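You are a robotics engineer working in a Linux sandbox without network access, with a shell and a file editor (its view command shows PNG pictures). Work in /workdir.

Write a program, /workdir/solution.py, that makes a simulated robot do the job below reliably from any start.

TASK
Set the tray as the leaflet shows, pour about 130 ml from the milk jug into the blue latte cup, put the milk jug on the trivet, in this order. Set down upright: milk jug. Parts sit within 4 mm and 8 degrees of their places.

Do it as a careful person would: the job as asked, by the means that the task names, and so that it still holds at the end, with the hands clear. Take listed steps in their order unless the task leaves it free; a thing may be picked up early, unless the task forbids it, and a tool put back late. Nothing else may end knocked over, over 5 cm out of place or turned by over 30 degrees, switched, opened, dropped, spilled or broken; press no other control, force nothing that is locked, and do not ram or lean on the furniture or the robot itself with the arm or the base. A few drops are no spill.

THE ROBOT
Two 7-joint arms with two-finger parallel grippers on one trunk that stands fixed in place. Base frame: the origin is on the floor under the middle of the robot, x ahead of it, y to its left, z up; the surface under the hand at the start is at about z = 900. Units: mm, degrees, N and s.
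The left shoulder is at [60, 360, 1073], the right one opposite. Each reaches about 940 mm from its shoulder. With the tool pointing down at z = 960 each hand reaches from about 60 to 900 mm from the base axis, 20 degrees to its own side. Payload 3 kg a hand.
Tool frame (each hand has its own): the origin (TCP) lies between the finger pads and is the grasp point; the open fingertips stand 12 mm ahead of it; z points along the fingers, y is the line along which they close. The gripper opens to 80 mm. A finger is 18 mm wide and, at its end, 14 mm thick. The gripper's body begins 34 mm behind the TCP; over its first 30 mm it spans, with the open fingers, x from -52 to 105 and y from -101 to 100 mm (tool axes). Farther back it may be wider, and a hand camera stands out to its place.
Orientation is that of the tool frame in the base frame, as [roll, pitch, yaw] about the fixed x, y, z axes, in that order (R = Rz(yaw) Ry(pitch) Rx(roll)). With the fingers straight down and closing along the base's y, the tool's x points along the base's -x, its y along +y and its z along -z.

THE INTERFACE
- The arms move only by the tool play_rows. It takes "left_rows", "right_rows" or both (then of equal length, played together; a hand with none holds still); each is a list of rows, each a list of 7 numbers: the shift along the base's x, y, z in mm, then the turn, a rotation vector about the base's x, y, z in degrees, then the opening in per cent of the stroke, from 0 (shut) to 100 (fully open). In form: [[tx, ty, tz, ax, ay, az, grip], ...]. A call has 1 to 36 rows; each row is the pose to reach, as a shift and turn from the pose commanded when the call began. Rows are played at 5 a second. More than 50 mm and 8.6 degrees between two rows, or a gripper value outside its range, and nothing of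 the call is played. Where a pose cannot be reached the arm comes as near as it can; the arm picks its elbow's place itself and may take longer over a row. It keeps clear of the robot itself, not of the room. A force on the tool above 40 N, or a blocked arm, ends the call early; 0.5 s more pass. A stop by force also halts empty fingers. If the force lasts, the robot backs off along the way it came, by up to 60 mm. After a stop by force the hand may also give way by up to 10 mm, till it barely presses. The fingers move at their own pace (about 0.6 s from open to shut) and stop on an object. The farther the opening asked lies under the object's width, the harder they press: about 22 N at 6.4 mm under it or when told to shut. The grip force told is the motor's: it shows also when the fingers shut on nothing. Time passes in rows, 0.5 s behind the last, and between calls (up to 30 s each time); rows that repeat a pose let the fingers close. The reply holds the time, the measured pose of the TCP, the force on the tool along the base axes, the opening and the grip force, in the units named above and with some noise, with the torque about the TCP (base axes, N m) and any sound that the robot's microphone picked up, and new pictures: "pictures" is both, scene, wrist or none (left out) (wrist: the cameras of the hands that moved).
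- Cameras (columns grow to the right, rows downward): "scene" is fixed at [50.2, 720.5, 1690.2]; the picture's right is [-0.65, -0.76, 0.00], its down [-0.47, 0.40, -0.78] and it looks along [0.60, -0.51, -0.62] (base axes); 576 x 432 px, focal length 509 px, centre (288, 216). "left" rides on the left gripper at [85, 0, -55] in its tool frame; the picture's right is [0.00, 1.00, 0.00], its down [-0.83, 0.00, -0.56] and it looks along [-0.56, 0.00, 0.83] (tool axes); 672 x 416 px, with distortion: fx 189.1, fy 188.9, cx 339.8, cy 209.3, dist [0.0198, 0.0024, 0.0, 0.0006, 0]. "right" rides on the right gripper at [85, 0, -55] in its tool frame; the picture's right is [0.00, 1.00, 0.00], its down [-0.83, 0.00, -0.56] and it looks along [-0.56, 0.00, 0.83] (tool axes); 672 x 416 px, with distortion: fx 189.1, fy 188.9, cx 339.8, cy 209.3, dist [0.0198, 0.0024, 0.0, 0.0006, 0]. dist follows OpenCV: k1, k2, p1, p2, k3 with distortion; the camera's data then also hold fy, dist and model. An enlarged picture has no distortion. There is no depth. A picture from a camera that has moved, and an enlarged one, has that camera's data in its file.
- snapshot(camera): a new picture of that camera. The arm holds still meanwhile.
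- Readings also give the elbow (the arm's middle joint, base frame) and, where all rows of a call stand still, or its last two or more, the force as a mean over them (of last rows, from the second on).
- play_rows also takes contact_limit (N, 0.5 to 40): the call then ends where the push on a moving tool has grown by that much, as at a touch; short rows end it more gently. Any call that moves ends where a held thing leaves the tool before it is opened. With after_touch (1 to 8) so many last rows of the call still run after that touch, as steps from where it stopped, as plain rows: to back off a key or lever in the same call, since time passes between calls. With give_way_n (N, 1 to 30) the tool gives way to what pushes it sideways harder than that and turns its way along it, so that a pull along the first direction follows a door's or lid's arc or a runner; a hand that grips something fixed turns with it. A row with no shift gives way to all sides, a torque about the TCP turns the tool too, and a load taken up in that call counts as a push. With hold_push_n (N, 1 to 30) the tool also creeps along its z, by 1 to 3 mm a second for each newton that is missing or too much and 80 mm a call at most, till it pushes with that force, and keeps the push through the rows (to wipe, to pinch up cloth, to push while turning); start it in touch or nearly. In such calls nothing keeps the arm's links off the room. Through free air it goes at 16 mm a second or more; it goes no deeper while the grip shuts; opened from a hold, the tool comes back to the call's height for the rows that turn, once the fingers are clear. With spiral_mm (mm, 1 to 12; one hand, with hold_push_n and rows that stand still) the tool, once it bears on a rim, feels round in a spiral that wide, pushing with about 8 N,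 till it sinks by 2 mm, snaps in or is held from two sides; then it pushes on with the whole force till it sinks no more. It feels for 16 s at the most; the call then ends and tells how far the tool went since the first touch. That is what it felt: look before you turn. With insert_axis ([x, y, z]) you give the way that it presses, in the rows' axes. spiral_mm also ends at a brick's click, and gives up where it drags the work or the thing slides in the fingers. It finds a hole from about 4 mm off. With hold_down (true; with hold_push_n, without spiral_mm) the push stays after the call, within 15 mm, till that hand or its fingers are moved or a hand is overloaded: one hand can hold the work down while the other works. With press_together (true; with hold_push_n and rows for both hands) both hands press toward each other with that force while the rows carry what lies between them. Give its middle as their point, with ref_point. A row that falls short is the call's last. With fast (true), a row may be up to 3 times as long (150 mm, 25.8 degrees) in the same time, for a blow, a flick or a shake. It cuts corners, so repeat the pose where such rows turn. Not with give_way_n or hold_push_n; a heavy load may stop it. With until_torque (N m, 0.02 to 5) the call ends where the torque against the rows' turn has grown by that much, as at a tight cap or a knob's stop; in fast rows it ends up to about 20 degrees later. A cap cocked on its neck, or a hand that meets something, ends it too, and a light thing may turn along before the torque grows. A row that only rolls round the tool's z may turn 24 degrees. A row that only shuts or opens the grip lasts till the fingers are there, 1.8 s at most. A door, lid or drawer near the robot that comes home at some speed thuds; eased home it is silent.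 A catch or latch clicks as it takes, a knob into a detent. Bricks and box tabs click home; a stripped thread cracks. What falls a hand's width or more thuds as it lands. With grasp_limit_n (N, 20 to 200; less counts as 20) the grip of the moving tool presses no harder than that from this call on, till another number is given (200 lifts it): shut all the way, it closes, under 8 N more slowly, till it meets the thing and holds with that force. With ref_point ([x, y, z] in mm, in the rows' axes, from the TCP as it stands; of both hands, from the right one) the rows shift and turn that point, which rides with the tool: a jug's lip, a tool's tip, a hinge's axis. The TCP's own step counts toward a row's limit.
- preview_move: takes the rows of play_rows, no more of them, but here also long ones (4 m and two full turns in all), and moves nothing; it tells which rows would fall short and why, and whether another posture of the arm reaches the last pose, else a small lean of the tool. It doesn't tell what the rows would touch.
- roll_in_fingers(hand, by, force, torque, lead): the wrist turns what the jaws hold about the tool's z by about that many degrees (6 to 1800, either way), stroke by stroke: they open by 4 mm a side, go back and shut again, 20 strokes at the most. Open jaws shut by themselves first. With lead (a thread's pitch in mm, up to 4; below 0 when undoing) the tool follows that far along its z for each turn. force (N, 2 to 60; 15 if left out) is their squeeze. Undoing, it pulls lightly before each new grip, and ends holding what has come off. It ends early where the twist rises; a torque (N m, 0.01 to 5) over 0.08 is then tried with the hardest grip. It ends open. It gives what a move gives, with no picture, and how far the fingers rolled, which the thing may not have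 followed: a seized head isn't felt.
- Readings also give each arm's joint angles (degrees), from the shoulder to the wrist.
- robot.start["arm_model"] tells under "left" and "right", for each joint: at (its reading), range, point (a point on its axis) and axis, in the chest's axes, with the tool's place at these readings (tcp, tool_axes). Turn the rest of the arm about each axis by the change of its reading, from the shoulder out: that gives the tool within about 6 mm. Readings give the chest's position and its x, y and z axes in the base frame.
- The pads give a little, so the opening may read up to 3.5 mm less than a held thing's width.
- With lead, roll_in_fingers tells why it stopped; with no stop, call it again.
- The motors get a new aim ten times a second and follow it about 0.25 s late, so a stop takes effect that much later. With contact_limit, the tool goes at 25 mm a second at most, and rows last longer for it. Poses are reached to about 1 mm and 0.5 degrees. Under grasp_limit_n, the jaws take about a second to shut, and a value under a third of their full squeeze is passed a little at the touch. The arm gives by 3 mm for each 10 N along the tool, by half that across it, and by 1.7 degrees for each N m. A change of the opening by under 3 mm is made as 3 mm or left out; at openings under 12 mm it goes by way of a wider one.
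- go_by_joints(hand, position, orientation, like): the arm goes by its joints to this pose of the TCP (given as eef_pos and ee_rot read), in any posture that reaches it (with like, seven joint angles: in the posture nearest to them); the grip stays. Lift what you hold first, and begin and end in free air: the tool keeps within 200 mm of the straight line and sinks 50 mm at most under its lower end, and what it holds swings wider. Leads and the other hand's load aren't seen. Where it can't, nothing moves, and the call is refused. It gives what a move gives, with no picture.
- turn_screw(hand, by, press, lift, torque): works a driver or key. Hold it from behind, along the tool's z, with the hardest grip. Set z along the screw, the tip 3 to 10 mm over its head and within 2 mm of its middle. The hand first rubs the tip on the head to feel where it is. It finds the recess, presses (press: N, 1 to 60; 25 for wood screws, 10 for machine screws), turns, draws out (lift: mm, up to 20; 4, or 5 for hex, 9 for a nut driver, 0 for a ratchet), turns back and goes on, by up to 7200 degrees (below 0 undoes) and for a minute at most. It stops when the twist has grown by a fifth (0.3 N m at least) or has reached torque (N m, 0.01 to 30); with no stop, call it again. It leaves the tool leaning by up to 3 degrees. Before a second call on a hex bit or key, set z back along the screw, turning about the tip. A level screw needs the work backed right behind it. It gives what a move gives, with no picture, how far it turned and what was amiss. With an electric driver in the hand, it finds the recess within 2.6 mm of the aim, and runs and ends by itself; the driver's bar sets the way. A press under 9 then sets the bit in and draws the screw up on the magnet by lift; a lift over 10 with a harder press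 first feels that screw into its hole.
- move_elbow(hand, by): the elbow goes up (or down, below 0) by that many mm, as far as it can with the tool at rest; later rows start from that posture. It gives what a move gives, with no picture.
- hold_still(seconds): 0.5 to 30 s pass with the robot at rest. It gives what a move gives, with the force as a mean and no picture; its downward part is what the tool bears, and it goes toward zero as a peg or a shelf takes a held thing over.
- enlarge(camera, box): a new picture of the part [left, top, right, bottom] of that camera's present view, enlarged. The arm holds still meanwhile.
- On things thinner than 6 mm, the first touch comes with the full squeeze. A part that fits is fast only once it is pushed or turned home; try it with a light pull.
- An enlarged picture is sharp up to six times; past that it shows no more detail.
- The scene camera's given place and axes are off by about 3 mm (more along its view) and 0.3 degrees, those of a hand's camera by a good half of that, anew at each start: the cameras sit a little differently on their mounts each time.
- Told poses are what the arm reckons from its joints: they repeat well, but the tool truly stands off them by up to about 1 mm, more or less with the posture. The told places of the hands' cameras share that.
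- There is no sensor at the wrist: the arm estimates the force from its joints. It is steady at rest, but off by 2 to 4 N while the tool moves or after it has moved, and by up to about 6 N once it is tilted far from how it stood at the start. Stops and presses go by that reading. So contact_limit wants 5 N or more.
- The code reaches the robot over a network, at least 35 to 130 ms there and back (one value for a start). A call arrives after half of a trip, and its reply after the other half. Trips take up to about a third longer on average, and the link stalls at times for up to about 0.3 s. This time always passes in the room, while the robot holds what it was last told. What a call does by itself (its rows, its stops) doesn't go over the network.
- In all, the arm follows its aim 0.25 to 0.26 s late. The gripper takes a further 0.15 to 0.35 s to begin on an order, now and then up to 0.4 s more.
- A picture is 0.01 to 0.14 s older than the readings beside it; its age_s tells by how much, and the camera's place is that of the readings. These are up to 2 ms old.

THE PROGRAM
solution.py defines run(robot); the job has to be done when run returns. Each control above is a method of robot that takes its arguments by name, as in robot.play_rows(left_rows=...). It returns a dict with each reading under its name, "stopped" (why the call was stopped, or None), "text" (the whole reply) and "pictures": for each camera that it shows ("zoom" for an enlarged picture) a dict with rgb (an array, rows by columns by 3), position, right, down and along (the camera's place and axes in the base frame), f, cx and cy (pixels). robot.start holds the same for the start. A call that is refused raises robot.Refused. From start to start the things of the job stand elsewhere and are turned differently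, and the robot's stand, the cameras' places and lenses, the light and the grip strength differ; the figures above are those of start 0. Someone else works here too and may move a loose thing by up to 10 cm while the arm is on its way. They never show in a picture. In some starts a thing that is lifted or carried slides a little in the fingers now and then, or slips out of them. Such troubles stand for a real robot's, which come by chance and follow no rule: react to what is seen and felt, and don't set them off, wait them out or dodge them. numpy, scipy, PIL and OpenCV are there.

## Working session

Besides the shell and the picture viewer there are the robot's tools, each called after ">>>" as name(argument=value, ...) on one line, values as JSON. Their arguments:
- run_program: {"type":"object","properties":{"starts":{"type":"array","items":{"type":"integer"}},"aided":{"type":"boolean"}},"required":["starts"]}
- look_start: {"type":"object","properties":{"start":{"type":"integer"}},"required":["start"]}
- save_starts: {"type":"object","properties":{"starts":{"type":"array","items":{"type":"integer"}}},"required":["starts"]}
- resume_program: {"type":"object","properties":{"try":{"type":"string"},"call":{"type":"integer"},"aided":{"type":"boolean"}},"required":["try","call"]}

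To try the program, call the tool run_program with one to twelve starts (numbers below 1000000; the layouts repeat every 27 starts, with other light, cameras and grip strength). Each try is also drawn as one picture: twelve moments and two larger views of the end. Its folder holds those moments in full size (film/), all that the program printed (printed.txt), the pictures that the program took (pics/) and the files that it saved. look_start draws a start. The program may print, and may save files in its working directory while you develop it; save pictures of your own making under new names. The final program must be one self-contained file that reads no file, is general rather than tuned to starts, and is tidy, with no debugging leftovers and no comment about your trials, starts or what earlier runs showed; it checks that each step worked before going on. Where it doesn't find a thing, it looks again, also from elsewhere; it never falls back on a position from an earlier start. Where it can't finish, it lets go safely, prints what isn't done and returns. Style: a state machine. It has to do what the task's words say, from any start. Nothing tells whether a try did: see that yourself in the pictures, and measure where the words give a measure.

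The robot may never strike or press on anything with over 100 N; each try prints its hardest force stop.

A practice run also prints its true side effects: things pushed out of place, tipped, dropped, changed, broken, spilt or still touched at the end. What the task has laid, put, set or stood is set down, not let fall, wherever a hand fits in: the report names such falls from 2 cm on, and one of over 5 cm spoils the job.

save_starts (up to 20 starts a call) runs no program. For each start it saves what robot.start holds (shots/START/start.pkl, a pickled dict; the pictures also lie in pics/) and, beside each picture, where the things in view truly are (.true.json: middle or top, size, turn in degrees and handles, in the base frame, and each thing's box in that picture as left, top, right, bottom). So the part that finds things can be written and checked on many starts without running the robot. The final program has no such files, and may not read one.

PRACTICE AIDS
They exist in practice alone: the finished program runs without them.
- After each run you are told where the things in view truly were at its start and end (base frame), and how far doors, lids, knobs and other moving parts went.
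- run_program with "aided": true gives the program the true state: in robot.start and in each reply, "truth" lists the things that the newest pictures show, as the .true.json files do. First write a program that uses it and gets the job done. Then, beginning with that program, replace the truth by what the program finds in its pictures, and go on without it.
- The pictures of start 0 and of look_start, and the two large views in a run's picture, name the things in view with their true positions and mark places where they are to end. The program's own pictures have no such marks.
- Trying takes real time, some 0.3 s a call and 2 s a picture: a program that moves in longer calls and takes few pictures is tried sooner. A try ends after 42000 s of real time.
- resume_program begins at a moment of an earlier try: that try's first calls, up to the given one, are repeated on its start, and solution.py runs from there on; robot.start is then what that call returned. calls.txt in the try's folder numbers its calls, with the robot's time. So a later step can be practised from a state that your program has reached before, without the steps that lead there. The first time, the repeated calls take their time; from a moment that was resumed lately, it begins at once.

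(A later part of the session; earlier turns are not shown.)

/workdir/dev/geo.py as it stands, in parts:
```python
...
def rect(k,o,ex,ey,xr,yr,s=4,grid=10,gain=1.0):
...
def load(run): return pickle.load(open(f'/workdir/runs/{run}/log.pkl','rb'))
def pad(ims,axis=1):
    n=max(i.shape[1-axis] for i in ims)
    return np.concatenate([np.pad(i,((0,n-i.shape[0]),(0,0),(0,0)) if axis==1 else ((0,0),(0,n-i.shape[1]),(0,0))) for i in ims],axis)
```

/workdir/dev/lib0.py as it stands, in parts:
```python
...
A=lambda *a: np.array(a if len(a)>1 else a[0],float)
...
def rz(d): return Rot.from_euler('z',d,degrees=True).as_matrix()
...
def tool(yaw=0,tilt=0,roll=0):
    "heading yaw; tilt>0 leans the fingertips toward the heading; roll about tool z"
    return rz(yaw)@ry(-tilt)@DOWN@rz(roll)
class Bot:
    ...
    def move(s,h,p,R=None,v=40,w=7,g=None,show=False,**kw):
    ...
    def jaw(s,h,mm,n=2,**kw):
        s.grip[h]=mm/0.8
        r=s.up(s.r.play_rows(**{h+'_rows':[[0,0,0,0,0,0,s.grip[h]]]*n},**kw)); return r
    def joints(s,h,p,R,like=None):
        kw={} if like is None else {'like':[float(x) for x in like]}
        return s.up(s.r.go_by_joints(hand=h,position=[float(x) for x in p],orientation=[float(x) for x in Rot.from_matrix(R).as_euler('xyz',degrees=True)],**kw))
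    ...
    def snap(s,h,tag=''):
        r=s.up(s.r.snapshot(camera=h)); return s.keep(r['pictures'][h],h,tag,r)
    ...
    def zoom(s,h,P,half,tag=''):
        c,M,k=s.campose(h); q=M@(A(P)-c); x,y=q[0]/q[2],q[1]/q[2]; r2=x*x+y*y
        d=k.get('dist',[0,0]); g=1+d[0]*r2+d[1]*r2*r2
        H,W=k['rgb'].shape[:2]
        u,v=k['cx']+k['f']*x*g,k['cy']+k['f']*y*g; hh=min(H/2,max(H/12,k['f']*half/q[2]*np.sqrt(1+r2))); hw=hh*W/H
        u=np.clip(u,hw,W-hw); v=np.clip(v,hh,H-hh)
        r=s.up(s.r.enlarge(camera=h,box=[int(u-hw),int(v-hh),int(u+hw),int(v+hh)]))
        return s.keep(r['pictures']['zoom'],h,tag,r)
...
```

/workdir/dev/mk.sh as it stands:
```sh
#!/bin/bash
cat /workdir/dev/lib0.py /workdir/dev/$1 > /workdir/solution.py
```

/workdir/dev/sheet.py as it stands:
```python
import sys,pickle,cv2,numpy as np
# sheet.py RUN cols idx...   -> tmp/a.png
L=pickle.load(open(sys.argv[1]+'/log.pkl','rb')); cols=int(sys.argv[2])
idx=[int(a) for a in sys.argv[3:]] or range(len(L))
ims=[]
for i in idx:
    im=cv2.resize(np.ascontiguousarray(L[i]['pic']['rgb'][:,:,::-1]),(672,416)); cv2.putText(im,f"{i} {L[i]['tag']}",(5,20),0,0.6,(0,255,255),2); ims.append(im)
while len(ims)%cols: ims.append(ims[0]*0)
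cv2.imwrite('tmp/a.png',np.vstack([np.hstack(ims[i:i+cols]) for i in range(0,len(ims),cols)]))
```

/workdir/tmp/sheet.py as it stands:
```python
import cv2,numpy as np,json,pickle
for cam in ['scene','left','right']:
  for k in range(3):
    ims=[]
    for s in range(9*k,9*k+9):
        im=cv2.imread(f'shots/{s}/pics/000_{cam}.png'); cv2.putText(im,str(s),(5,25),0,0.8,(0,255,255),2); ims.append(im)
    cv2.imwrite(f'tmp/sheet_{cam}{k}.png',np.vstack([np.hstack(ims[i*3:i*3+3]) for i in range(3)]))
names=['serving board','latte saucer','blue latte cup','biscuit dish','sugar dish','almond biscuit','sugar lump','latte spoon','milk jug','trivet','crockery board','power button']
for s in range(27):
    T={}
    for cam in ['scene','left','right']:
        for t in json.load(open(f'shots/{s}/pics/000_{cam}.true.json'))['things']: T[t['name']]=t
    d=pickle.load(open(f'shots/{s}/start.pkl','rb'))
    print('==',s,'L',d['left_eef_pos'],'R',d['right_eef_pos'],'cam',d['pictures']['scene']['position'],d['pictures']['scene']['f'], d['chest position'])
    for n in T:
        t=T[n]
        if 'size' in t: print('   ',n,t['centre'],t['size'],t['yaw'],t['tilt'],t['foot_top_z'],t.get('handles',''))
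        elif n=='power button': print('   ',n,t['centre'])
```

>>> run_program(starts=[0], aided=true)

```text
start 0: the program ran to its end; ended at 41 s after 39 calls; force stops 0; side effects: none; picture: runs/006_start0/film.png
truly, at the start (base frame, mm): serving board middle [594.0, 74.0, 908.0], turned -93.0 degrees; latte saucer middle [707.0, -218.0, 920.0], turned 81.0 degrees; blue latte cup middle [776.0, 134.0, 932.0], turned 110.0 degrees; biscuit dish middle [632.0, -361.0, 921.0], turned 99.0 degrees; sugar dish middle [577.0, -161.0, 919.0], turned -8.0 degrees; almond biscuit middle [615.0, -464.0, 916.0], turned -100.0 degrees; sugar lump middle [725.0, -440.0, 918.0], turned -141.0 degrees; latte spoon middle [553.0, -261.0, 923.0], turned -90.0 degrees; milk jug middle [765.0, -13.0, 955.0], turned -118.0 degrees; trivet middle [898.0, -185.0, 904.0], turned -176.0 degrees; crockery board middle [635.0, -302.0, 909.0], turned -90.0 degrees; power button middle [902.0, 174.0, 1192.0], slid to -0.0 (shut 0.0, open 2.0); dose dial middle [893.0, 131.0, 1176.0], turned to 60.0 degrees (shut 0.0, open 60.0); grind button middle [896.0, 174.0, 1168.0], slid to -0.0 (shut 0.0, open 2.0)
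truly, at the end (base frame, mm): serving board middle [594.0, 74.0, 908.0], turned -93.0 degrees; latte saucer middle [715.0, -206.0, 920.0], turned 79.0 degrees; blue latte cup middle [776.0, 134.0, 932.0], turned 110.0 degrees; biscuit dish middle [630.0, -364.0, 921.0], turned 99.0 degrees; sugar dish middle [574.0, -166.0, 919.0], turned -8.0 degrees; almond biscuit middle [614.0, -470.0, 916.0], turned -101.0 degrees; sugar lump middle [724.0, -444.0, 918.0], turned -141.0 degrees; latte spoon middle [551.0, -266.0, 923.0], turned -90.0 degrees; milk jug middle [765.0, -13.0, 955.0], turned -118.0 degrees; trivet middle [898.0, -185.0, 904.0], turned -176.0 degrees; crockery board middle [633.0, -307.0, 909.0], turned -90.0 degrees; top coffee cabinet drawer middle [705.0, 50.0, 771.0], slid to 0.0 (shut 0.0, open 475.0); bar cloth middle [818.0, -603.0, 901.0], its own corners [[739.0, -518.0, 901.0], [734.0, -677.0, 901.0], [893.0, -684.0, 903.0], [898.0, -525.0, 901.0]], 100% lying open; steam wand middle [907.0, 4.0, 1097.0], turned to -0.0 degrees (shut 0.0, open 45.0); small milk jug middle [1033.0, -408.0, 945.0], turned -70.0 degrees; drip tray middle [924.0, 131.0, 935.0], turned -90.0 degrees
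truly, parts that move: power button slides from 0 (shut) to 2 (open) mm: -0 at the start, -0 to -0 on the way, -0 at the end; dose dial turns from 0 (shut) to 60 (open) degrees: 60 at the start, 60 to 60 on the way, 60 at the end; grind button slides from 0 (shut) to 2 (open) mm: -0 at the start, -0 to -0 on the way, -0 at the end; two-cup button slides from 0 (shut) to 2 (open) mm: -0 at the start, -0 to -0 on the way, -0 at the end; one-cup button slides from 0 (shut) to 2 (open) mm: -0 at the start, -0 to -0 on the way, -0 at the end; steam wand turns from 0 (shut) to 45 (open) degrees: -0 at the start, -0 to -0 on the way, -0 at the end; program button slides from 0 (shut) to 2 (open) mm: -0 at the start, -0 to -0 on the way, -0 at the end; top coffee cabinet drawer slides from 0 (shut) to 475 (open) mm: 0 at the start, 0 to 0 on the way, 0 at the end
w': 81.0, 'tilt': 15, 'foot_top_z': [894.0, 961.0]}
move right [ 673.  -276.9  974. ] err 0.7 0.4 None t=29.7 p=[673.7, -277.0, 974.1] r=[136.3, 0.3, 150.1] F=[-1.9, -0.5, 0.9] M=[0.02, -0.05, -0.23] o=1.3 g=21.7 q=[-7.6, 13.7, 10.5, 122.2, 65.2, 37.3, -19.9]
{'name': 'latte saucer', 'centre': [704.0, -225.0, 932.0], 'size': [140.0, 140.0, 21.0], 'yaw': 83.0, 'tilt': 26, 'foot_top_z': [883.0, 981.0]}
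move right [ 673.  -276.9 1009. ] err 0.9 0.4 None t=31.7 p=[672.8, -277.2, 1008.2] r=[120.3, -0.2, 150.0] F=[-0.1, 0.6, -0.3] M=[-0.1, 0.09, -0.18] o=1.1 g=22.5 q=[-12.7, 11.4, 11.7, 123.4, 83.1, 48.0, -34.4]
{'name': 'latte saucer', 'centre': [707.0, -218.0, 981.0], 'size': [140.0, 140.0, 21.0], 'yaw': 81.0, 'tilt': 13, 'foot_top_z': [950.0, 1012.0]}
move right [ 673.  -276.9  974. ] err 1.0 0.6 None t=33.8 p=[672.5, -276.4, 974.7] r=[135.5, 0.1, 149.6] F=[-0.7, -1.5, 1.4] M=[-0.1, 0.19, -0.01] o=1.3 g=22.4 q=[-7.8, 13.4, 10.8, 122.6, 66.7, 37.2, -20.6]
{'name': 'latte saucer', 'centre': [703.0, -225.0, 933.0], 'size': [140.0, 140.0, 21.0], 'yaw': 82.0, 'tilt': 26, 'foot_top_z': [883.0, 982.0]}
move right [ 673.  -276.9  959. ] err 2.3 0.4 None t=35.2 p=[672.9, -278.0, 961.0] r=[142.7, 0.2, 150.2] F=[-0.8, -1.7, 5.4] M=[0.1, -0.22, -0.1] o=3.4 g=21.9 q=[-5.1, 14.7, 9.1, 122.0, 56.1, 34.6, -12.1]
{'name': 'latte saucer', 'centre': [705.0, -222.0, 928.0], 'size': [140.0, 140.0, 21.0], 'yaw': 82.0, 'tilt': 16, 'foot_top_z': [893.0, 963.0]}
move right [ 673.  -276.9  944. ] err 1.9 0.3 None t=36.6 p=[673.2, -275.7, 942.5] r=[150.0, -0.3, 150.0] F=[0.0, 1.2, 2.5] M=[0.18, -0.14, -0.06] o=6.3 g=22.3 q=[-1.5, 16.7, 6.7, 121.1, 45.1, 32.8, -1.9]
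{'name': 'latte saucer', 'centre': [708.0, -216.0, 922.0], 'size': [140.0, 140.0, 21.0], 'yaw': 81.0, 'tilt': 4, 'foot_top_z': [906.0, 939.0]}
move right [ 673.  -276.9  929. ] err 3.2 0.3 None t=38.1 p=[672.5, -279.8, 930.2] r=[158.3, 0.1, 150.0] F=[-3.0, -2.1, 7.1] M=[0.05, 0.03, 0.17] o=8.2 g=21.6 q=[3.0, 18.1, 2.4, 120.0, 31.9, 33.0, 9.6]
{'name': 'latte saucer', 'centre': [707.0, -219.0, 927.0], 'size': [140.0, 140.0, 21.0], 'yaw': 82.0, 'tilt': 14, 'foot_top_z': [896.0, 958.0]}
move right [ 665.5 -289.9  966.1] err 5.4 0.4 None t=41.4 p=[665.3, -286.5, 961.9] r=[158.4, 0.0, 149.9] F=[0.0, -1.1, -0.1] M=[0.22, -0.06, 0.12] o=30.0 g=0.1 q=[2.9, 13.7, 1.5, 121.1, 30.1, 36.4, 11.3]
{'name': 'latte saucer', 'centre': [715.0, -206.0, 920.0], 'size': [140.0, 140.0, 21.0], 'yaw': 79.0, 'tilt': 0, 'foot_top_z': [910.0, 931.0]}
```

```bash
cd /workdir; head -c 3000 runs/006_start0/printed.txt; cat > tmp/m3.py <<'E'
import sys; sys.path.insert(0,'dev')
from geo import *
L=load('006_start0')
def tp(e,h='right'): s=e['state']; return A(s[h+'_eef_pos']),Rot.from_euler('xyz',s[h+'_ee_rot'],degrees=True).as_matrix()
p,R=tp(L[0]); a=rect(L[0]['pic'],p,R[:,0],-R[:,2],(-70,140),(-20,190),s=2,gain=1.5)
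p,R=tp(L[1]); b=rect(L[1]['pic'],p,R[:,1],-R[:,2],(-120,120),(-20,190),s=2,gain=1.5)
p,R=tp(L[2]); c=rect(L[2]['pic'],p,R[:,1],-R[:,2],(-50,50),(-20,50),s=6,gain=2.)
ims=[cv2.resize(L[i]['pic']['rgb'][:,:,::-1],(500,310)) for i in (5,7,9,10,11,12)]
cv2.imwrite('tmp/a.png',pad([pad([a,b,c]),pad(ims[:3]),pad(ims[3:])],0))
print([(i,e['tag']) for i,e in enumerate(L)])
E
python3 tmp/m3.py
```

```text
{'stopped': None, 'text': 'right hand would fall short: row 2, 3 (row 2: the arm is stretched; short by 302.0 mm and 0.0 degrees; another posture of the arm reaches the last pose)', 'right hand would fall short': 'row 2, 3 (row 2: the arm is stretched; short by 302.0 mm and 0.0 degrees; another posture of the arm reaches the last pose)', 'truth': [{'name': 'serving board', 'centre': [594.0, 74.0, 908.0], 'size': [330.0, 190.0, 16.0], 'yaw': -93.0, 'tilt': 0, 'foot_top_z': [900.0, 916.0]}, {'name': 'latte saucer', 'centre': [707.0, -218.0, 920.0], 'size': [140.0, 140.0, 21.0], 'yaw': 81.0, 'tilt': 0, 'foot_top_z': [910.0, 931.0]}, {'name': 'blue latte cup', 'centre': [776.0, 134.0, 932.0], 'size': [135.0, 100.0, 65.0], 'yaw': 110.0, 'tilt': 0, 'foot_top_z': [900.0, 965.0]}, {'name': 'biscuit dish', 'centre': [632.0, -361.0, 921.0], 'size': [58.0, 58.0, 22.0], 'yaw': 99.0, 'tilt': 0, 'foot_top_z': [910.0, 932.0]}, {'name': 'sugar dish', 'centre': [577.0, -161.0, 919.0], 'size': [48.0, 48.0, 19.0], 'yaw': -8.0, 'tilt': 0, 'foot_top_z': [910.0, 929.0]}, {'name': 'almond biscuit', 'centre': [615.0, -464.0, 916.0], 'size': [33.0, 33.0, 19.0], 'yaw': -100.0, 'tilt': 38, 'foot_top_z': [897.0, 935.0]}, {'name': 'sugar lump', 'centre': [725.0, -440.0, 918.0], 'size': [16.0, 16.0, 16.0], 'yaw': -141.0, 'tilt': 0, 'foot_top_z': [910.0, 926.0]}, {'name': 'latte spoon', 'centre': [553.0, -261.0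, 923.0], 'size': [120.0, 22.0, 8.0], 'yaw': -90.0, 'tilt': 0, 'foot_top_z': [919.0, 927.0]}, {'name': 'milk jug', 'centre': [765.0, -13.0, 955.0], 'size': [133.0, 88.0, 110.0], 'yaw': -118.0, 'tilt': 0, 'foot_top_z': [900.0, 1010.0], 'handles': [[735.0, -70.0, 966.0]]}, {'name': 'trivet', 'centre': [898.0, -185.0, 904.0], 'size': [112.0, 112.0, 8.0], 'yaw': -176.0, 'tilt': 0, 'foot_top_z': [900.0, 908.0]}, {'name': 'crockery board', 'centre': [635.0, -302.0, 909.0], 'size': [310.0, 240.0, 19.0], 'yaw': -90.0, 'tilt': 0, 'foot_top_z': [900.0, 919.0]}, {'name': 'power button', 'centre': [902.0, 174.0, 1192.0], 'moves': 'slides', 'axis': [0.97, 0.0, -0.26], 'now': -0.0, 'shut_open': [0.0, 2.0]}, {'name': 'dose dial', 'centre': [893.0, 131.0, 1176.0], 'handles': [[889.0, 131.0, 1177.0]], 'moves': 'turns', 'axis': [0.97, 0.0, -0.26], 'pivot': [899.0, 131.0, 1175.0], 'now': 60.0, 'shut_open': [0.0, 60.0]}, {'name': 'grind button', 'centre': [896.0, 174.0, 1168.0], 'moves': 'slides', 'axis': [0.97, 0.0, -0.26], 'now': -0.0, 'shut_open': [0.0, 2.0]}]}
t=11.7 p=[560.6, -120.2, 1199.8] r=[179.8, -0.1, -90.0] F=[-0.2, 0.7, 0.3] M=[-0.03, 0.1, -0.01] o=0.0 g=17.4 q=[13.9, -1.4, 11.6, 101.1, 0.3, 80.4, -64.6]
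move left [ 545  -20 1010] err 0.6 0.3 None t=15.5 p=[545.3, -20.3, 1010.4] r=[-179.6, 40.0, 130.4] F=[2.2, -0.3, -0.7] M=[0.1, -0.02, -0.03] o=80.0 g=0.1 q=[30.3, 8.0, 13.6, 130.6, 56.0, 3.3, -61.6]
move right [ 673.  -316.9 1079. ] err 1.2 0.2 None t=20.3 p=[673.0, -318.0, 1079.4] r=[158.1, -0.2, 149.9] F=[0.0, 0.5, 1.1] M=[-0.15, 0.05, 0.02] o=30.0 g=0.1 q=[1.4, 6.0, -1.7, 1[(0, 'grip side'), (1, 'grip front'), (2, 'grip front'), (3, 'grip shut'), (4, 'saucer'), (5, 'before'), (6, ''), (7, 'shut'), (8, 'h15'), (9, 'h30'), (10, 'h45'), (11, 'h80'), (12, ''), (13, 'h45'), (14, 'h30'), (15, 'h15'), (16, 'h0'), (17, 'end')]
```

View /workdir/tmp/a.png

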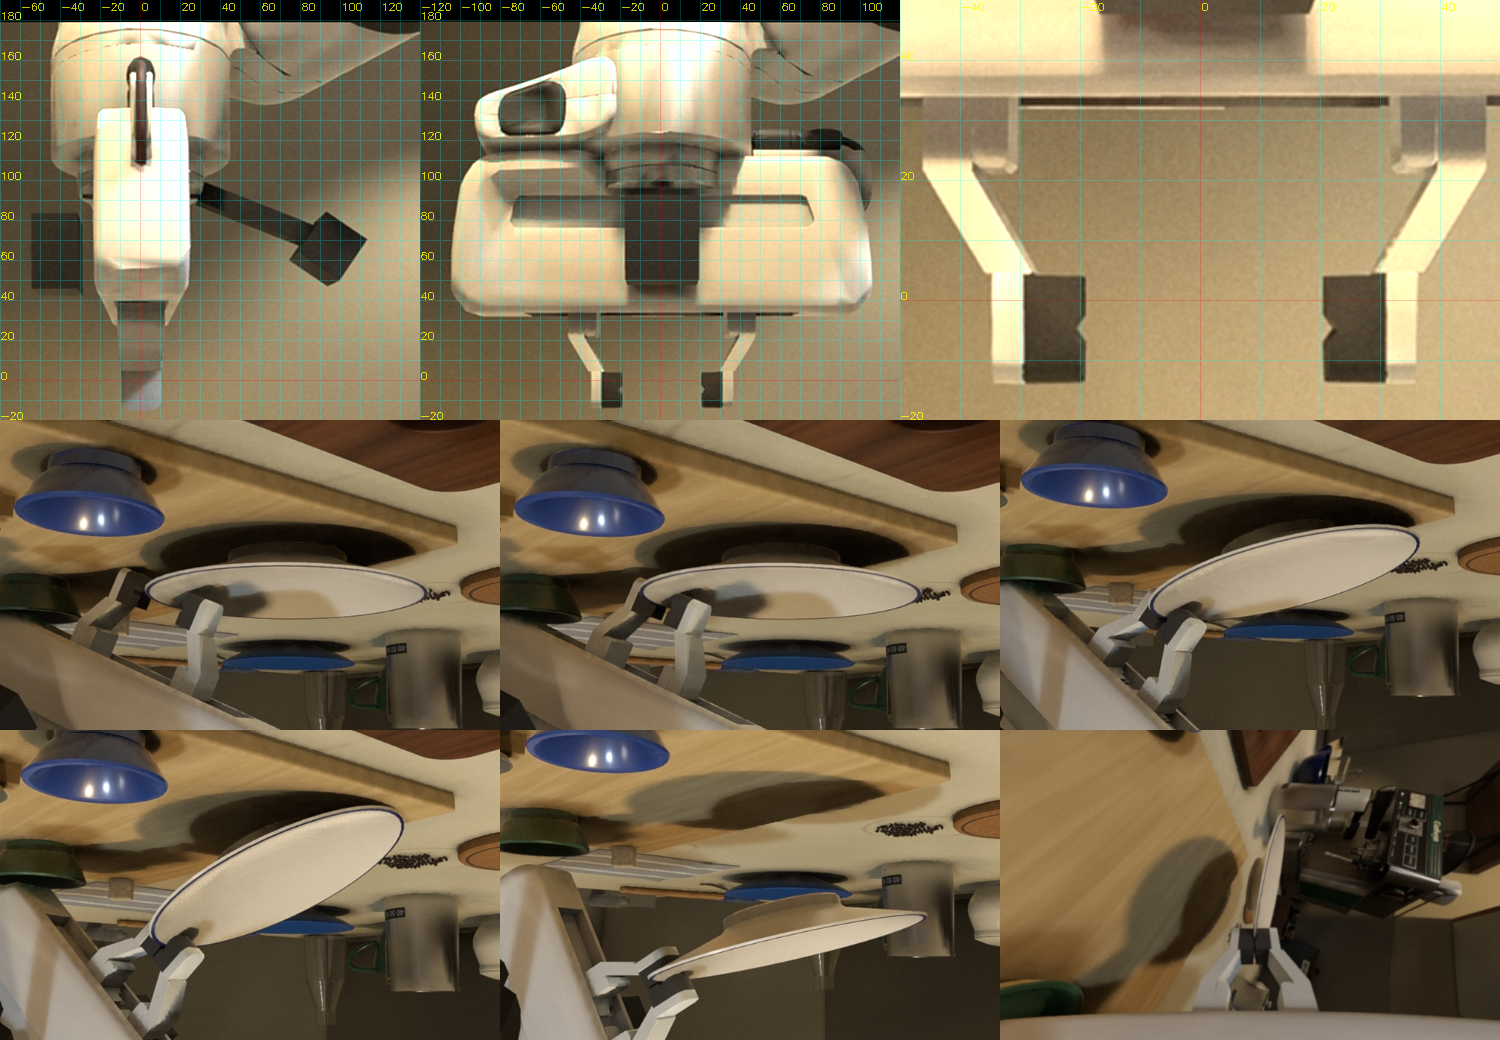

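```bash
cd /workdir
cat > dev/kin.py <<'E'
import numpy as np, pickle
from scipy.spatial.transform import Rotation as Rot
class Kin:
    def __init__(s,start,h):
        m=start['arm_model'][h]; c=np.array(start['chest position']); X=np.array(start['chest axes']).T
        s.q0=np.array(m['at']); s.lim=np.array(m['range']); s.P=np.array(m['point'])@X.T+c; s.W=np.array(m['axis'])@X.T
        s.W/=np.linalg.norm(s.W,axis=1)[:,None]
        s.tcp=X@m['tcp']+c; s.R=X@np.array(m['tool_axes']).T
        s.K=np.array([[[0,-w[2],w[1]],[w[2],0,-w[0]],[-w[1],w[0],0]] for w in s.W]); s.K2=s.K@s.K
    def fk(s,q):
        a=np.radians(q-s.q0); E=np.eye(3)+np.sin(a)[:,None,None]*s.K+(1-np.cos(a))[:,None,None]*s.K2
        R=np.eye(3); t=np.zeros(3); P=np.empty((7,3)); W=np.empty((7,3))
        for i in range(7):
            P[i]=R@s.P[i]+t; W[i]=R@s.W[i]; R=R@E[i]; t=P[i]-R@s.P[i]
        return R@s.tcp+t,R@s.R,P,W
    def ik(s,p,R,q,n=60,rest=None,margin=4):
        q=np.array(q,float)
        for it in range(n):
            x,X,P,W=s.fk(q); e=np.r_[(p-x)/300,Rot.from_matrix(R@X.T).as_rotvec()]
            if np.linalg.norm(e)<1e-3: break
            J=np.vstack([np.cross(W,x-P).T/300,W.T])
            free=np.ones(7)
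            for _ in range(2):
                Jf=J*free; dq=np.degrees(Jf.T@np.linalg.solve(Jf@Jf.T+(1e-3+0.02*(e@e))*np.eye(6),e))
                hit=((q<=s.lim[:,0]+margin+1e-6)&(dq<0))|((q>=s.lim[:,1]-margin-1e-6)&(dq>0))
                if not hit.any(): break
                free[hit]=0
            dq*=min(1,20/max(1e-9,abs(dq).max())); q=np.clip(q+dq,s.lim[:,0]+margin,s.lim[:,1]-margin)
        return q,np.linalg.norm(e)*300
E
cat > tmp/m4.py <<'E'
import sys; sys.path.insert(0,'dev')
from geo import *; from kin import *
st=pickle.load(open('shots/0/start.pkl','rb'))
L=load('006_start0')
for h in('left','right'):
    K=Kin(st,h)
    for e in L[0:16:4]:
        s=e['state']; x,X,P,W=K.fk(A(s[h+'_joint angles'])); R=Rot.from_euler('xyz',s[h+'_ee_rot'],degrees=True).as_matrix()
        print(h,np.round(x-s[h+'_eef_pos'],1),round(np.degrees(Rot.from_matrix(R@X.T).magnitude()),2),np.round(P[3]),s[h+'_elbow'],np.round(P[5]))
K=Kin(st,'right')
for hp in [(735,-70,966),(785,122,966),(585,80,966)]:
  for t0 in (60,75,90):
    for roll in (180,):
        sols=[]
        rng=np.random.default_rng(0)
        for k in range(40):
            q,e=K.ik(A(hp),tool(62,t0,roll),A(rng.uniform(-40,60),rng.uniform(10,70),rng.uniform(-60,60),rng.uniform(40,110),rng.uniform(-160,160),rng.uniform(-20,90),rng.uniform(-200,110)))
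            if e<1:
                _,_,P,W=K.fk(q); sols.append((round(P[5][2]),round(P[3][2]),np.round(q).tolist()))
        sols.sort(reverse=True); print(hp,t0,len(sols),sols[:1],sols[len(sols)//2:len(sols)//2+1],sols[-1:])
E
python3 tmp/m4.py
```

```text
left [-0.1  0.3  0. ] 0.06 [  85.  382. 1398.] [84.9, 382.1, 1398.1] [ 473.  334. 1369.]
left [-0.3 -0.2  0.3] 0.05 [ 157.  281. 1375.] [157.0, 281.0, 1375.0] [ 380.   56. 1143.]
left [-0.4 -0.6  0.7] 0.1 [ 156.  281. 1375.] [157.0, 281.0, 1375.0] [ 380.   56. 1143.]
left [-0.5 -0.5  0.7] 0.1 [ 156.  281. 1375.] [157.0, 281.0, 1375.0] [ 380.   56. 1143.]
right [-0.3 -0.1  0.2] 0.06 [ 126. -326. 1391.] [126.1, -326.1, 1391.1] [ 480. -157. 1407.]
right [-0.1 -0.1  0.5] 0.11 [ 127. -326. 1391.] [127.1, -325.9, 1391.0] [ 481. -157. 1407.]
right [-0.   0.   0.6] 0.07 [ 229. -355. 1352.] [229.1, -354.9, 1352.0] [ 546. -320. 1124.]
right [-0.2  1.   0.8] 0.12 [ 202. -375. 1367.] [202.2, -374.8, 1367.0] [ 533. -373. 1156.]
(735, -70, 966) 60 26 [(1110, 1306, [14.0, 30.0, 7.0, 103.0, 93.0, 34.0, 58.0])] [(1049, 1209, [-37.0, 59.0, 67.0, 111.0, 8.0, 1.0, 106.0])] [(996, 1089, [-45.0, 84.0, 76.0, 103.0, -73.0, 16.0, -196.0])]
(735, -70, 966) 75 33 [(1091, 1243, [-31.0, 50.0, 60.0, 103.0, 91.0, 19.0, 33.0])] [(1021, 1112, [-43.0, 80.0, 78.0, 112.0, 8.0, -5.0, 89.0])] [(963, 1132, [-26.0, 70.0, 50.0, 79.0, -117.0, -29.0, -131.0])]
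(735, -70, 966) 90 27 [(1050, 1184, [-39.0, 64.0, 68.0, 103.0, 94.0, 26.0, 17.0])] [(1037, 1045, [-46.0, 95.0, 88.0, 108.0, 49.0, 0.0, 36.0])] [(897, 1036, [-32.0, 91.0, 67.0, 76.0, -128.0, -29.0, -141.0])]
(785, 122, 966) 60 27 [(1079, 1197, [37.0, 53.0, -6.0, 67.0, 87.0, 28.0, 83.0])] [(1038, 1164, [3.0, 64.0, 47.0, 74.0, 14.0, 6.0, 115.0])] [(996, 1061, [-10.0, 89.0, 78.0, 68.0, -71.0, 20.0, -195.0])]
(785, 122, 966) 75 18 [(1075, 1178, [10.0, 59.0, 37.0, 67.0, 90.0, 17.0, 50.0])] [(1065, 1196, [41.0, 54.0, -15.0, 69.0, 121.0, 38.0, 58.0])] [(984, 1078, [-8.0, 84.0, 72.0, 76.0, -14.0, -3.0, 115.0])]
(785, 122, 966) 90 19 [(1046, 1150, [1.0, 66.0, 49.0, 67.0, 104.0, 26.0, 25.0])] [(1037, 1051, [-10.0, 94.0, 90.0, 71.0, 50.0, 2.0, 36.0])] [(1028, 1185, [45.0, 56.0, -24.0, 73.0, 144.0, 54.0, 46.0])]
(585, 80, 966) 60 40 [(1141, 1311, [-2.0, 32.0, 48.0, 107.0, 129.0, 7.0, 20.0])] [(1087, 1232, [-20.0, 53.0, 60.0, 100.0, -157.0, -2.0, -77.0])] [(994, 1277, [-6.0, 39.0, 39.0, 122.0, -36.0, -26.0, -186.0])]
(585, 80, 966) 75 22 [(1104, 1316, [-5.0, 30.0, 45.0, 115.0, 139.0, 29.0, 8.0])] [(1088, 1327, [71.0, 26.0, -36.0, 120.0, 142.0, 49.0, 37.0])] [(972, 1032, [-36.0, 95.0, 81.0, 109.0, -151.0, 13.0, -124.0])]
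(585, 80, 966) 90 14 [(1054, 1291, [-14.0, 38.0, 50.0, 119.0, 139.0, 46.0, -2.0])] [(1051, 1234, [-27.0, 54.0, 66.0, 116.0, 137.0, 35.0, -15.0])] [(1015, 1067, [-36.0, 89.0, 82.0, 109.0, 145.0, 14.0, -56.0])]
```

```bash
cd /workdir; cat > dev/e3.py <<'E'
def tr(b,n):
    t=b.T[n]; return {k:v for k,v in t.items() if k not in('size','name','box')}
def main(b):
    T=dict(b.T); C=lambda n:A(T[n]['centre'])
    b.move('left',(560,131,1300),tool(0,56)); b.zoom('left',(850,131,1060),230,'machine front'); 
    b.move('left',(560,330,1300),tool(-25,30)); b.zoom('left',(850,131,1060),230,'machine')
    b.move('left',(500,330,1300),tool(0,0))
    b.move('right',(720,-330,1150),tool(70,56),show=True); b.zoom('right',(830,131,1060),220,'machine side')
    b.move('right',(600,-330,1200),tool(20,0))
    # cup
    y=T['blue latte cup']['yaw']; c=C('blue latte cup')-17.5*(rz(y)@A(1,0,0)); c[2]=900
    a=y+70; R=tool(a-180,0,-90); g=c+rz(a)@A(48,0,61)
    b.move('left',g+A(-120,0,150),R,g=30); b.move('left',g+A(-60,0,30),R); b.move('left',g+A(0,0,30),R,v=15);b.move('left',g,R,contact_limit=8)
    b.jaw('left',0,4); print(b.st('left')); b.snap('left','cup'); print(tr(b,'blue latte cup'))
    b.move('left',g+A(0,0,40),R,v=10); b.snap('left','cup up'); print(b.st('left')); print(tr(b,'blue latte cup'))
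    b.zoom('scene',g,120,'cup')
    d=C('serving board')+rz(-93)@A(-78,0,0); d[2]=916; Q=rz(87-y); g2=d+Q@(g-c)
    b.move('left',g2+A(0,0,30),Q@R,v=20); b.snap('left','cup'); print(tr(b,'blue latte cup'))
    b.move('left',g2+A(0,0,-4),Q@R,v=4,contact_limit=6); print(b.st('left')); b.jaw('left',30); b.move('left',g2+A(0,0,100),Q@R); b.snap('left','cup'); print(tr(b,'blue latte cup'))
    b.move('left',(480,300,1200),tool(-30))
    # jug
    y=T['milk jug']['yaw']; j=C('milk jug')-9*(rz(y)@A(1,0,0)); j[2]=900
    R=tool(y+180,72,180); g=j+rz(y)@A(73,0,66)-R[:,2]*4
    b.jaw('right',45)
    b.joints('right',g-R[:,2]*60+A(0,0,150),R,like=[0,35,25,95,110,25,45]); print(b.st('right'))
    b.move('right',g-R[:,2]*50+A(0,0,5),R,show=True); b.snap('right','pre'); b.move('right',g,R,contact_limit=8)
    b.jaw('right',0,4); print(b.st('right')); b.snap('right','jug'); print(tr(b,'milk jug'))
    b.move('right',g+A(0,0,30),R,v=5); b.snap('right','jug up'); print(b.st('right')); print(tr(b,'milk jug'))
    b.r.hold_still(seconds=5); b.zoom('scene',g,140,'jug'); print(tr(b,'milk jug'))
E
dev/mk.sh e3.py
```

```text
(no output)
```

>>> run_program(starts=[0], aided=true)

```text
start 0: the program ran to its end; ended at 55 s after 35 calls; force stops 2, the hardest at 63 N; side effects: milk jug is still touched; picture: runs/007_start0/film.png
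truly, at the start (base frame, mm): serving board middle [594.0, 74.0, 908.0], turned -93.0 degrees; latte saucer middle [707.0, -218.0, 920.0], turned 81.0 degrees; blue latte cup middle [776.0, 134.0, 932.0], turned 110.0 degrees; biscuit dish middle [632.0, -361.0, 921.0], turned 99.0 degrees; sugar dish middle [577.0, -161.0, 919.0], turned -8.0 degrees; almond biscuit middle [615.0, -464.0, 916.0], turned -100.0 degrees; sugar lump middle [725.0, -440.0, 918.0], turned -141.0 degrees; latte spoon middle [553.0, -261.0, 923.0], turned -90.0 degrees; milk jug middle [765.0, -13.0, 955.0], turned -118.0 degrees; trivet middle [898.0, -185.0, 904.0], turned -176.0 degrees; crockery board middle [635.0, -302.0, 909.0], turned -90.0 degrees; power button middle [902.0, 174.0, 1192.0], slid to -0.0 (shut 0.0, open 2.0); dose dial middle [893.0, 131.0, 1176.0], turned to 60.0 degrees (shut 0.0, open 60.0); grind button middle [896.0, 174.0, 1168.0], slid to -0.0 (shut 0.0, open 2.0)
truly, at the end (base frame, mm): serving board middle [594.0, 74.0, 908.0], turned -93.0 degrees; latte saucer middle [707.0, -218.0, 920.0], turned 81.0 degrees; blue latte cup middle [776.0, 134.0, 932.0], turned 110.0 degrees; biscuit dish middle [632.0, -361.0, 921.0], turned 99.0 degrees; sugar dish middle [577.0, -161.0, 919.0], turned -8.0 degrees; latte spoon middle [553.0, -261.0, 923.0], turned -90.0 degrees; milk jug middle [763.0, -18.0, 967.0], turned -118.0 degrees; trivet middle [898.0, -185.0, 904.0], turned -176.0 degrees; steam wand middle [909.0, 3.0, 1097.0], turned to -0.0 degrees (shut 0.0, open 45.0); top coffee cabinet drawer middle [705.0, 50.0, 771.0], slid to 0.0 (shut 0.0, open 475.0); two-cup button middle [900.0, 23.0, 1180.0], slid to -0.0 (shut 0.0, open 2.0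); crockery board middle [635.0, -302.0, 909.0], turned -90.0 degrees; drip tray middle [925.0, 130.0, 935.0], turned -90.0 degrees; portafilter middle [889.0, 91.0, 1104.0], turned -110.0 degrees; one-cup button middle [900.0, 54.0, 1180.0], slid to -0.0 (shut 0.0, open 2.0); program button middle [900.0, 85.0, 1180.0], slid to -0.0 (shut 0.0, open 2.0)
truly, parts that move: power button slides from 0 (shut) to 2 (open) mm: -0 at the start, -0 to -0 on the way, -0 at the end; dose dial turns from 0 (shut) to 60 (open) degrees: 60 at the start, 60 to 60 on the way, 60 at the end; grind button slides from 0 (shut) to 2 (open) mm: -0 at the start, -0 to -0 on the way, -0 at the end; program button slides from 0 (shut) to 2 (open) mm: -0 at the start, -0 to -0 on the way, -0 at the end; one-cup button slides from 0 (shut) to 2 (open) mm: -0 at the start, -0 to -0 on the way, -0 at the end; two-cup button slides from 0 (shut) to 2 (open) mm: -0 at the start, -0 to -0 on the way, -0 at the end; steam wand turns from 0 (shut) to 45 (open) degrees: -0 at the start, -0 to -0 on the way, -0 at the end; steam wand joint turns from 0 (shut) to 50 (open) degrees: -0 at the start, -0 to -0 on the way, -0 at the end
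 changed by as much as was asked; the commanded pose now lies on the row's line, as far along as the tool got t=21.1 p=[700.6, 118.0, 986.4] r=[-177.8, -0.8, -89.3] F=[-1.9, 1.1, 0.3] M=[0.12, -0.33, 0.08] o=30.0 g=0.0 q=[18.3, 27.1, 2.8, 94.0, -1.6, 56.6, 112.4]
t=23.0 p=[700.4, 118.0, 985.4] r=[-178.3, -0.8, -89.5] F=[-3.4, 1.8, -0.8] M=[-0.24, -0.43, 0.29] o=0.0 g=17.1 q=[18.2, 27.3, 2.9, 93.6, -1.4, 57.2, 112.1]
{'centre': [776.0, 134.0, 932.0], 'yaw': 110.0, 'tilt': 0, 'foot_top_z': [900.0, 965.0]}
move left [ 734.   117.6 1001. ] err 30.0 5.3 stopped in row 4 (left hand): the force on the tool passed its limit at 49 N (the readings are from after the stop); the commanded pose is now the measured one t=24.3 p=[709.4, 120.4, 984.0] r=[-175.6, -1.9, -87.7] F=[0.5, 0.3, -0.6] M=[0.06, -0.19, 0.09] o=0.0 g=1.3 q=[18.2, 27.1, 2.4, 95.0, -1.2, 53.1, 113.4]
t=24.3 p=[709.4, 120.4, 984.0] r=[-175.6, -1.9, -87.7] F=[0.5, 0.3, -0.6] M=[0.06, -0.19, 0.09] o=0.0 g=1.3 q=[18.2, 27.1, 2.4, 95.0, -1.2, 53.1, 113.4]
{'centre': [776.0, 134.0, 932.0], 'yaw': 110.0, 'tilt': 0, 'foot_top_z': [900.0, 965.0]}
{'centre': [776.0, 134.0, 932.0], 'yaw': 110.0, 'tilt': 0, 'foot_top_z': [900.0, 965.0]}
t=29.4 p=[554.1, 170.8, 973.2] r=[179.9, 0.0, -113.0] F=[1.2, 0.7, -0.4] M=[0.06, 0.01, 0.2] o=0.0 g=0.0 q=[15.6, 4.0, 5.4, 129.1, -0.6, 46.9, 88.4]
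{'centre': [776.0, 134.0, 932.0], 'yaw': 110.0, 'tilt': 0, 'foot_top_z': [900.0, 965.0]}
t=40.7 p=[706.7, -123.7, 1135.5] r=[-179.6, -71.9, 61.7] F=[-0.8, 0.0, 1.5] M=[-0.24, -0.03, 0.02] o=45.0 g=0.0 q=[-8.9, 10.3, 23.2, 112.3, 92.4, 43.2, 62.7]
move right [ 710.8 -114.9  987.7] err 0.9 0.1 None t=42.2 p=[710.5, -114.1, 988.1] r=[179.7, -72.0, 62.4] F=[-1.9, -0.9, 1.3] M=[0.03, 0.0, -0.13] o=45.0 g=0.1 q=[-10.2, 25.7, 26.1, 112.0, 102.4, 41.0, 41.6]
t=46.7 p=[733.0, -73.2, 966.7] r=[179.9, -71.9, 61.8] F=[-0.2, -0.9, 1.4] M=[-0.39, 0.13, 0.01] o=17.9 g=21.9 q=[-5.7, 32.9, 26.4, 104.2, 103.8, 36.2, 40.4]
{'centre': [765.0, -13.0, 955.0], 'yaw': -118.0, 'tilt': 0, 'foot_top_z': [900.0, 1010.0], 'handles': [[735.0, -70.0, 966.0]]}
t=49.1 p=[733.7, -72.8, 997.8] r=[-179.6, -72.3, 61.7] F=[0.5, 1.1, -2.9] M=[-0.36, 0.2, -0.11] o=17.9 g=21.6 q=[-6.0, 29.9, 26.8, 104.7, 101.7, 36.5, 44.4]
{'centre': [763.0, -18.0, 967.0], 'yaw': -118.0, 'tilt': 17, 'foot_top_z': [895.0, 1039.0], 'handles': [[736.0, -69.0, 996.0]]}
{'centre': [763.0, -18.0, 967.0], 'yaw': -118.0, 'tilt': 17, 'foot_top_z': [895.0, 1039.0], 'handles': [[736.0, -69.0, 996.0]]}
```

```bash
cd /workdir; head -c 1500 runs/007_start0/printed.txt; python3 dev/sheet.py runs/007_start0 3 0 1 2 3 5 11; python3 - <<'E'
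import pickle
L=pickle.load(open('runs/007_start0/log.pkl','rb')); T={}
for e in L[:3]:
    for t in e['truth']: T[t['name']]=t
for n,t in T.items():
    if n not in ['serving board','blue latte cup','milk jug','trivet','latte saucer','latte spoon','biscuit dish','sugar dish','almond biscuit','sugar lump','crockery board'] and 'button' not in n: print(t)
E
```

```text
move right [ 720 -330 1150] err 0.8 0.2 None t=10.2 p=[720.1, -330.2, 1150.8] r=[-179.7, 56.0, -109.8] F=[-1.3, 0.7, 1.1] M=[-0.15, 0.06, -0.19] o=80.0 g=0.1 q=[0.7, 12.7, -11.7, 101.0, 63.3, 70.6, -106.0]
move left [734.  117.6 991. ] err 34.5 2.1 stopped in row 4 (left hand): the force on the tool passed its limit at 63 N (the readings are from after the stop); the commanded pose is now the measured one t=20.0 p=[699.8, 118.3, 986.3] r=[-178.2, -0.7, -89.3] F=[-2.2, 0.9, -1.5] M=[-0.16, -0.34, 0.14] o=30.0 g=0.0 q=[18.3, 27.1, 2.9, 93.8, -1.5, 57.2, 112.3]
move left [734.  117.6 961. ] err 42.0 2.4 stopped in row 1 (left hand): the force on the tool changed by as much as was asked; the commanded pose now lies on the row's line, as far along as the tool got t=21.1 p=[700.6, 118.0, 986.4] r=[-177.8, -0.8, -89.3] F=[-1.9, 1.1, 0.3] M=[0.12, -0.33, 0.08] o=30.0 g=0.0 q=[18.3, 27.1, 2.8, 94.0, -1.6, 56.6, 112.4]
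t=23.0 p=[700.4, 118.0, 985.4] r=[-178.3, -0.8, -89.5] F=[-3.4, 1.8, -0.8] M=[-0.24, -0.43, 0.29] o=0.0 g=17.1 q=[18.2, 27.3, 2.9, 93.6, -1.4, 57.2, 112.1]
{'centre': [776.0, 134.0, 932.0], 'yaw': 110.0, 'tilt': 0, 'foot_top_z': [900.0, 965.0]}
move left [ 734.   117.6 1001. ] err 30.0 5.3 stopped in row 4 (left hand): the force on the tool passed its limit at 49 N (the readings are from after the stop); the commanded pose is now the measured one t=24.3 p=[709.4, 120.4, 984.0] r=[-175.6, -1.9, -87.7] F=[0.5, 0.3, -0.6] M=[0.06, -0.19, 0.09] o=0.0 g=1.3 q=[18.2, 27.1, 2.4{'name': 'dose dial', 'centre': [893.0, 131.0, 1176.0], 'handles': [[889.0, 131.0, 1177.0]], 'moves': 'turns', 'axis': [0.97, 0.0, -0.26], 'pivot': [899.0, 131.0, 1175.0], 'now': 60.0, 'shut_open': [0.0, 60.0]}
{'name': 'service leaflet', 'centre': [729.0, 500.0, 1033.0], 'size': [420.0, 193.0, 265.0], 'yaw': -88.0, 'tilt': 0, 'foot_top_z': [900.0, 1165.0]}
{'name': 'bar cloth', 'centre': [818.0, -603.0, 901.0], 'corners': [[898.0, -525.0, 901.0], [739.0, -518.0, 901.0], [734.0, -677.0, 901.0], [893.0, -684.0, 903.0]], 'top_z': 903.0, 'own_corners': [[739.0, -518.0, 901.0], [734.0, -677.0, 901.0], [893.0, -684.0, 903.0], [898.0, -525.0, 901.0]], 'lies_open': 1.0}
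{'name': 'small milk jug', 'centre': [1033.0, -408.0, 945.0], 'size': [110.0, 72.0, 90.0], 'yaw': -70.0, 'tilt': 0, 'foot_top_z': [900.0, 990.0], 'handles': [[1051.0, -457.0, 954.0]]}
{'name': 'steam wand', 'centre': [907.0, 4.0, 1097.0], 'handles': [[908.0, 4.0, 1098.0]], 'moves': 'turns', 'axis': [0.0, 1.0, 0.0], 'pivot': [917.0, 7.0, 1144.0], 'now': -0.0, 'shut_open': [0.0, 45.0]}
{'name': 'steam wand joint', 'centre': [917.0, 7.0, 1144.0], 'moves': 'turns', 'axis': [-1.0, 0.0, 0.0], 'pivot': [917.0, 7.0, 1144.0], 'now': -0.0, 'shut_open': [0.0, 50.0]}
{'name': 'steam dial', 'centre': [968.0, -26.0, 1185.0], 'handles': [[968.0, -32.0, 1185.0]], 'moves': 'turns', 'axis': [0.0, -1.0, 0.0], 'pivot': [968.0, -20.0, 1185.0], 'now': 0.0, 'shut_open': [0.0, 60.0]}
```

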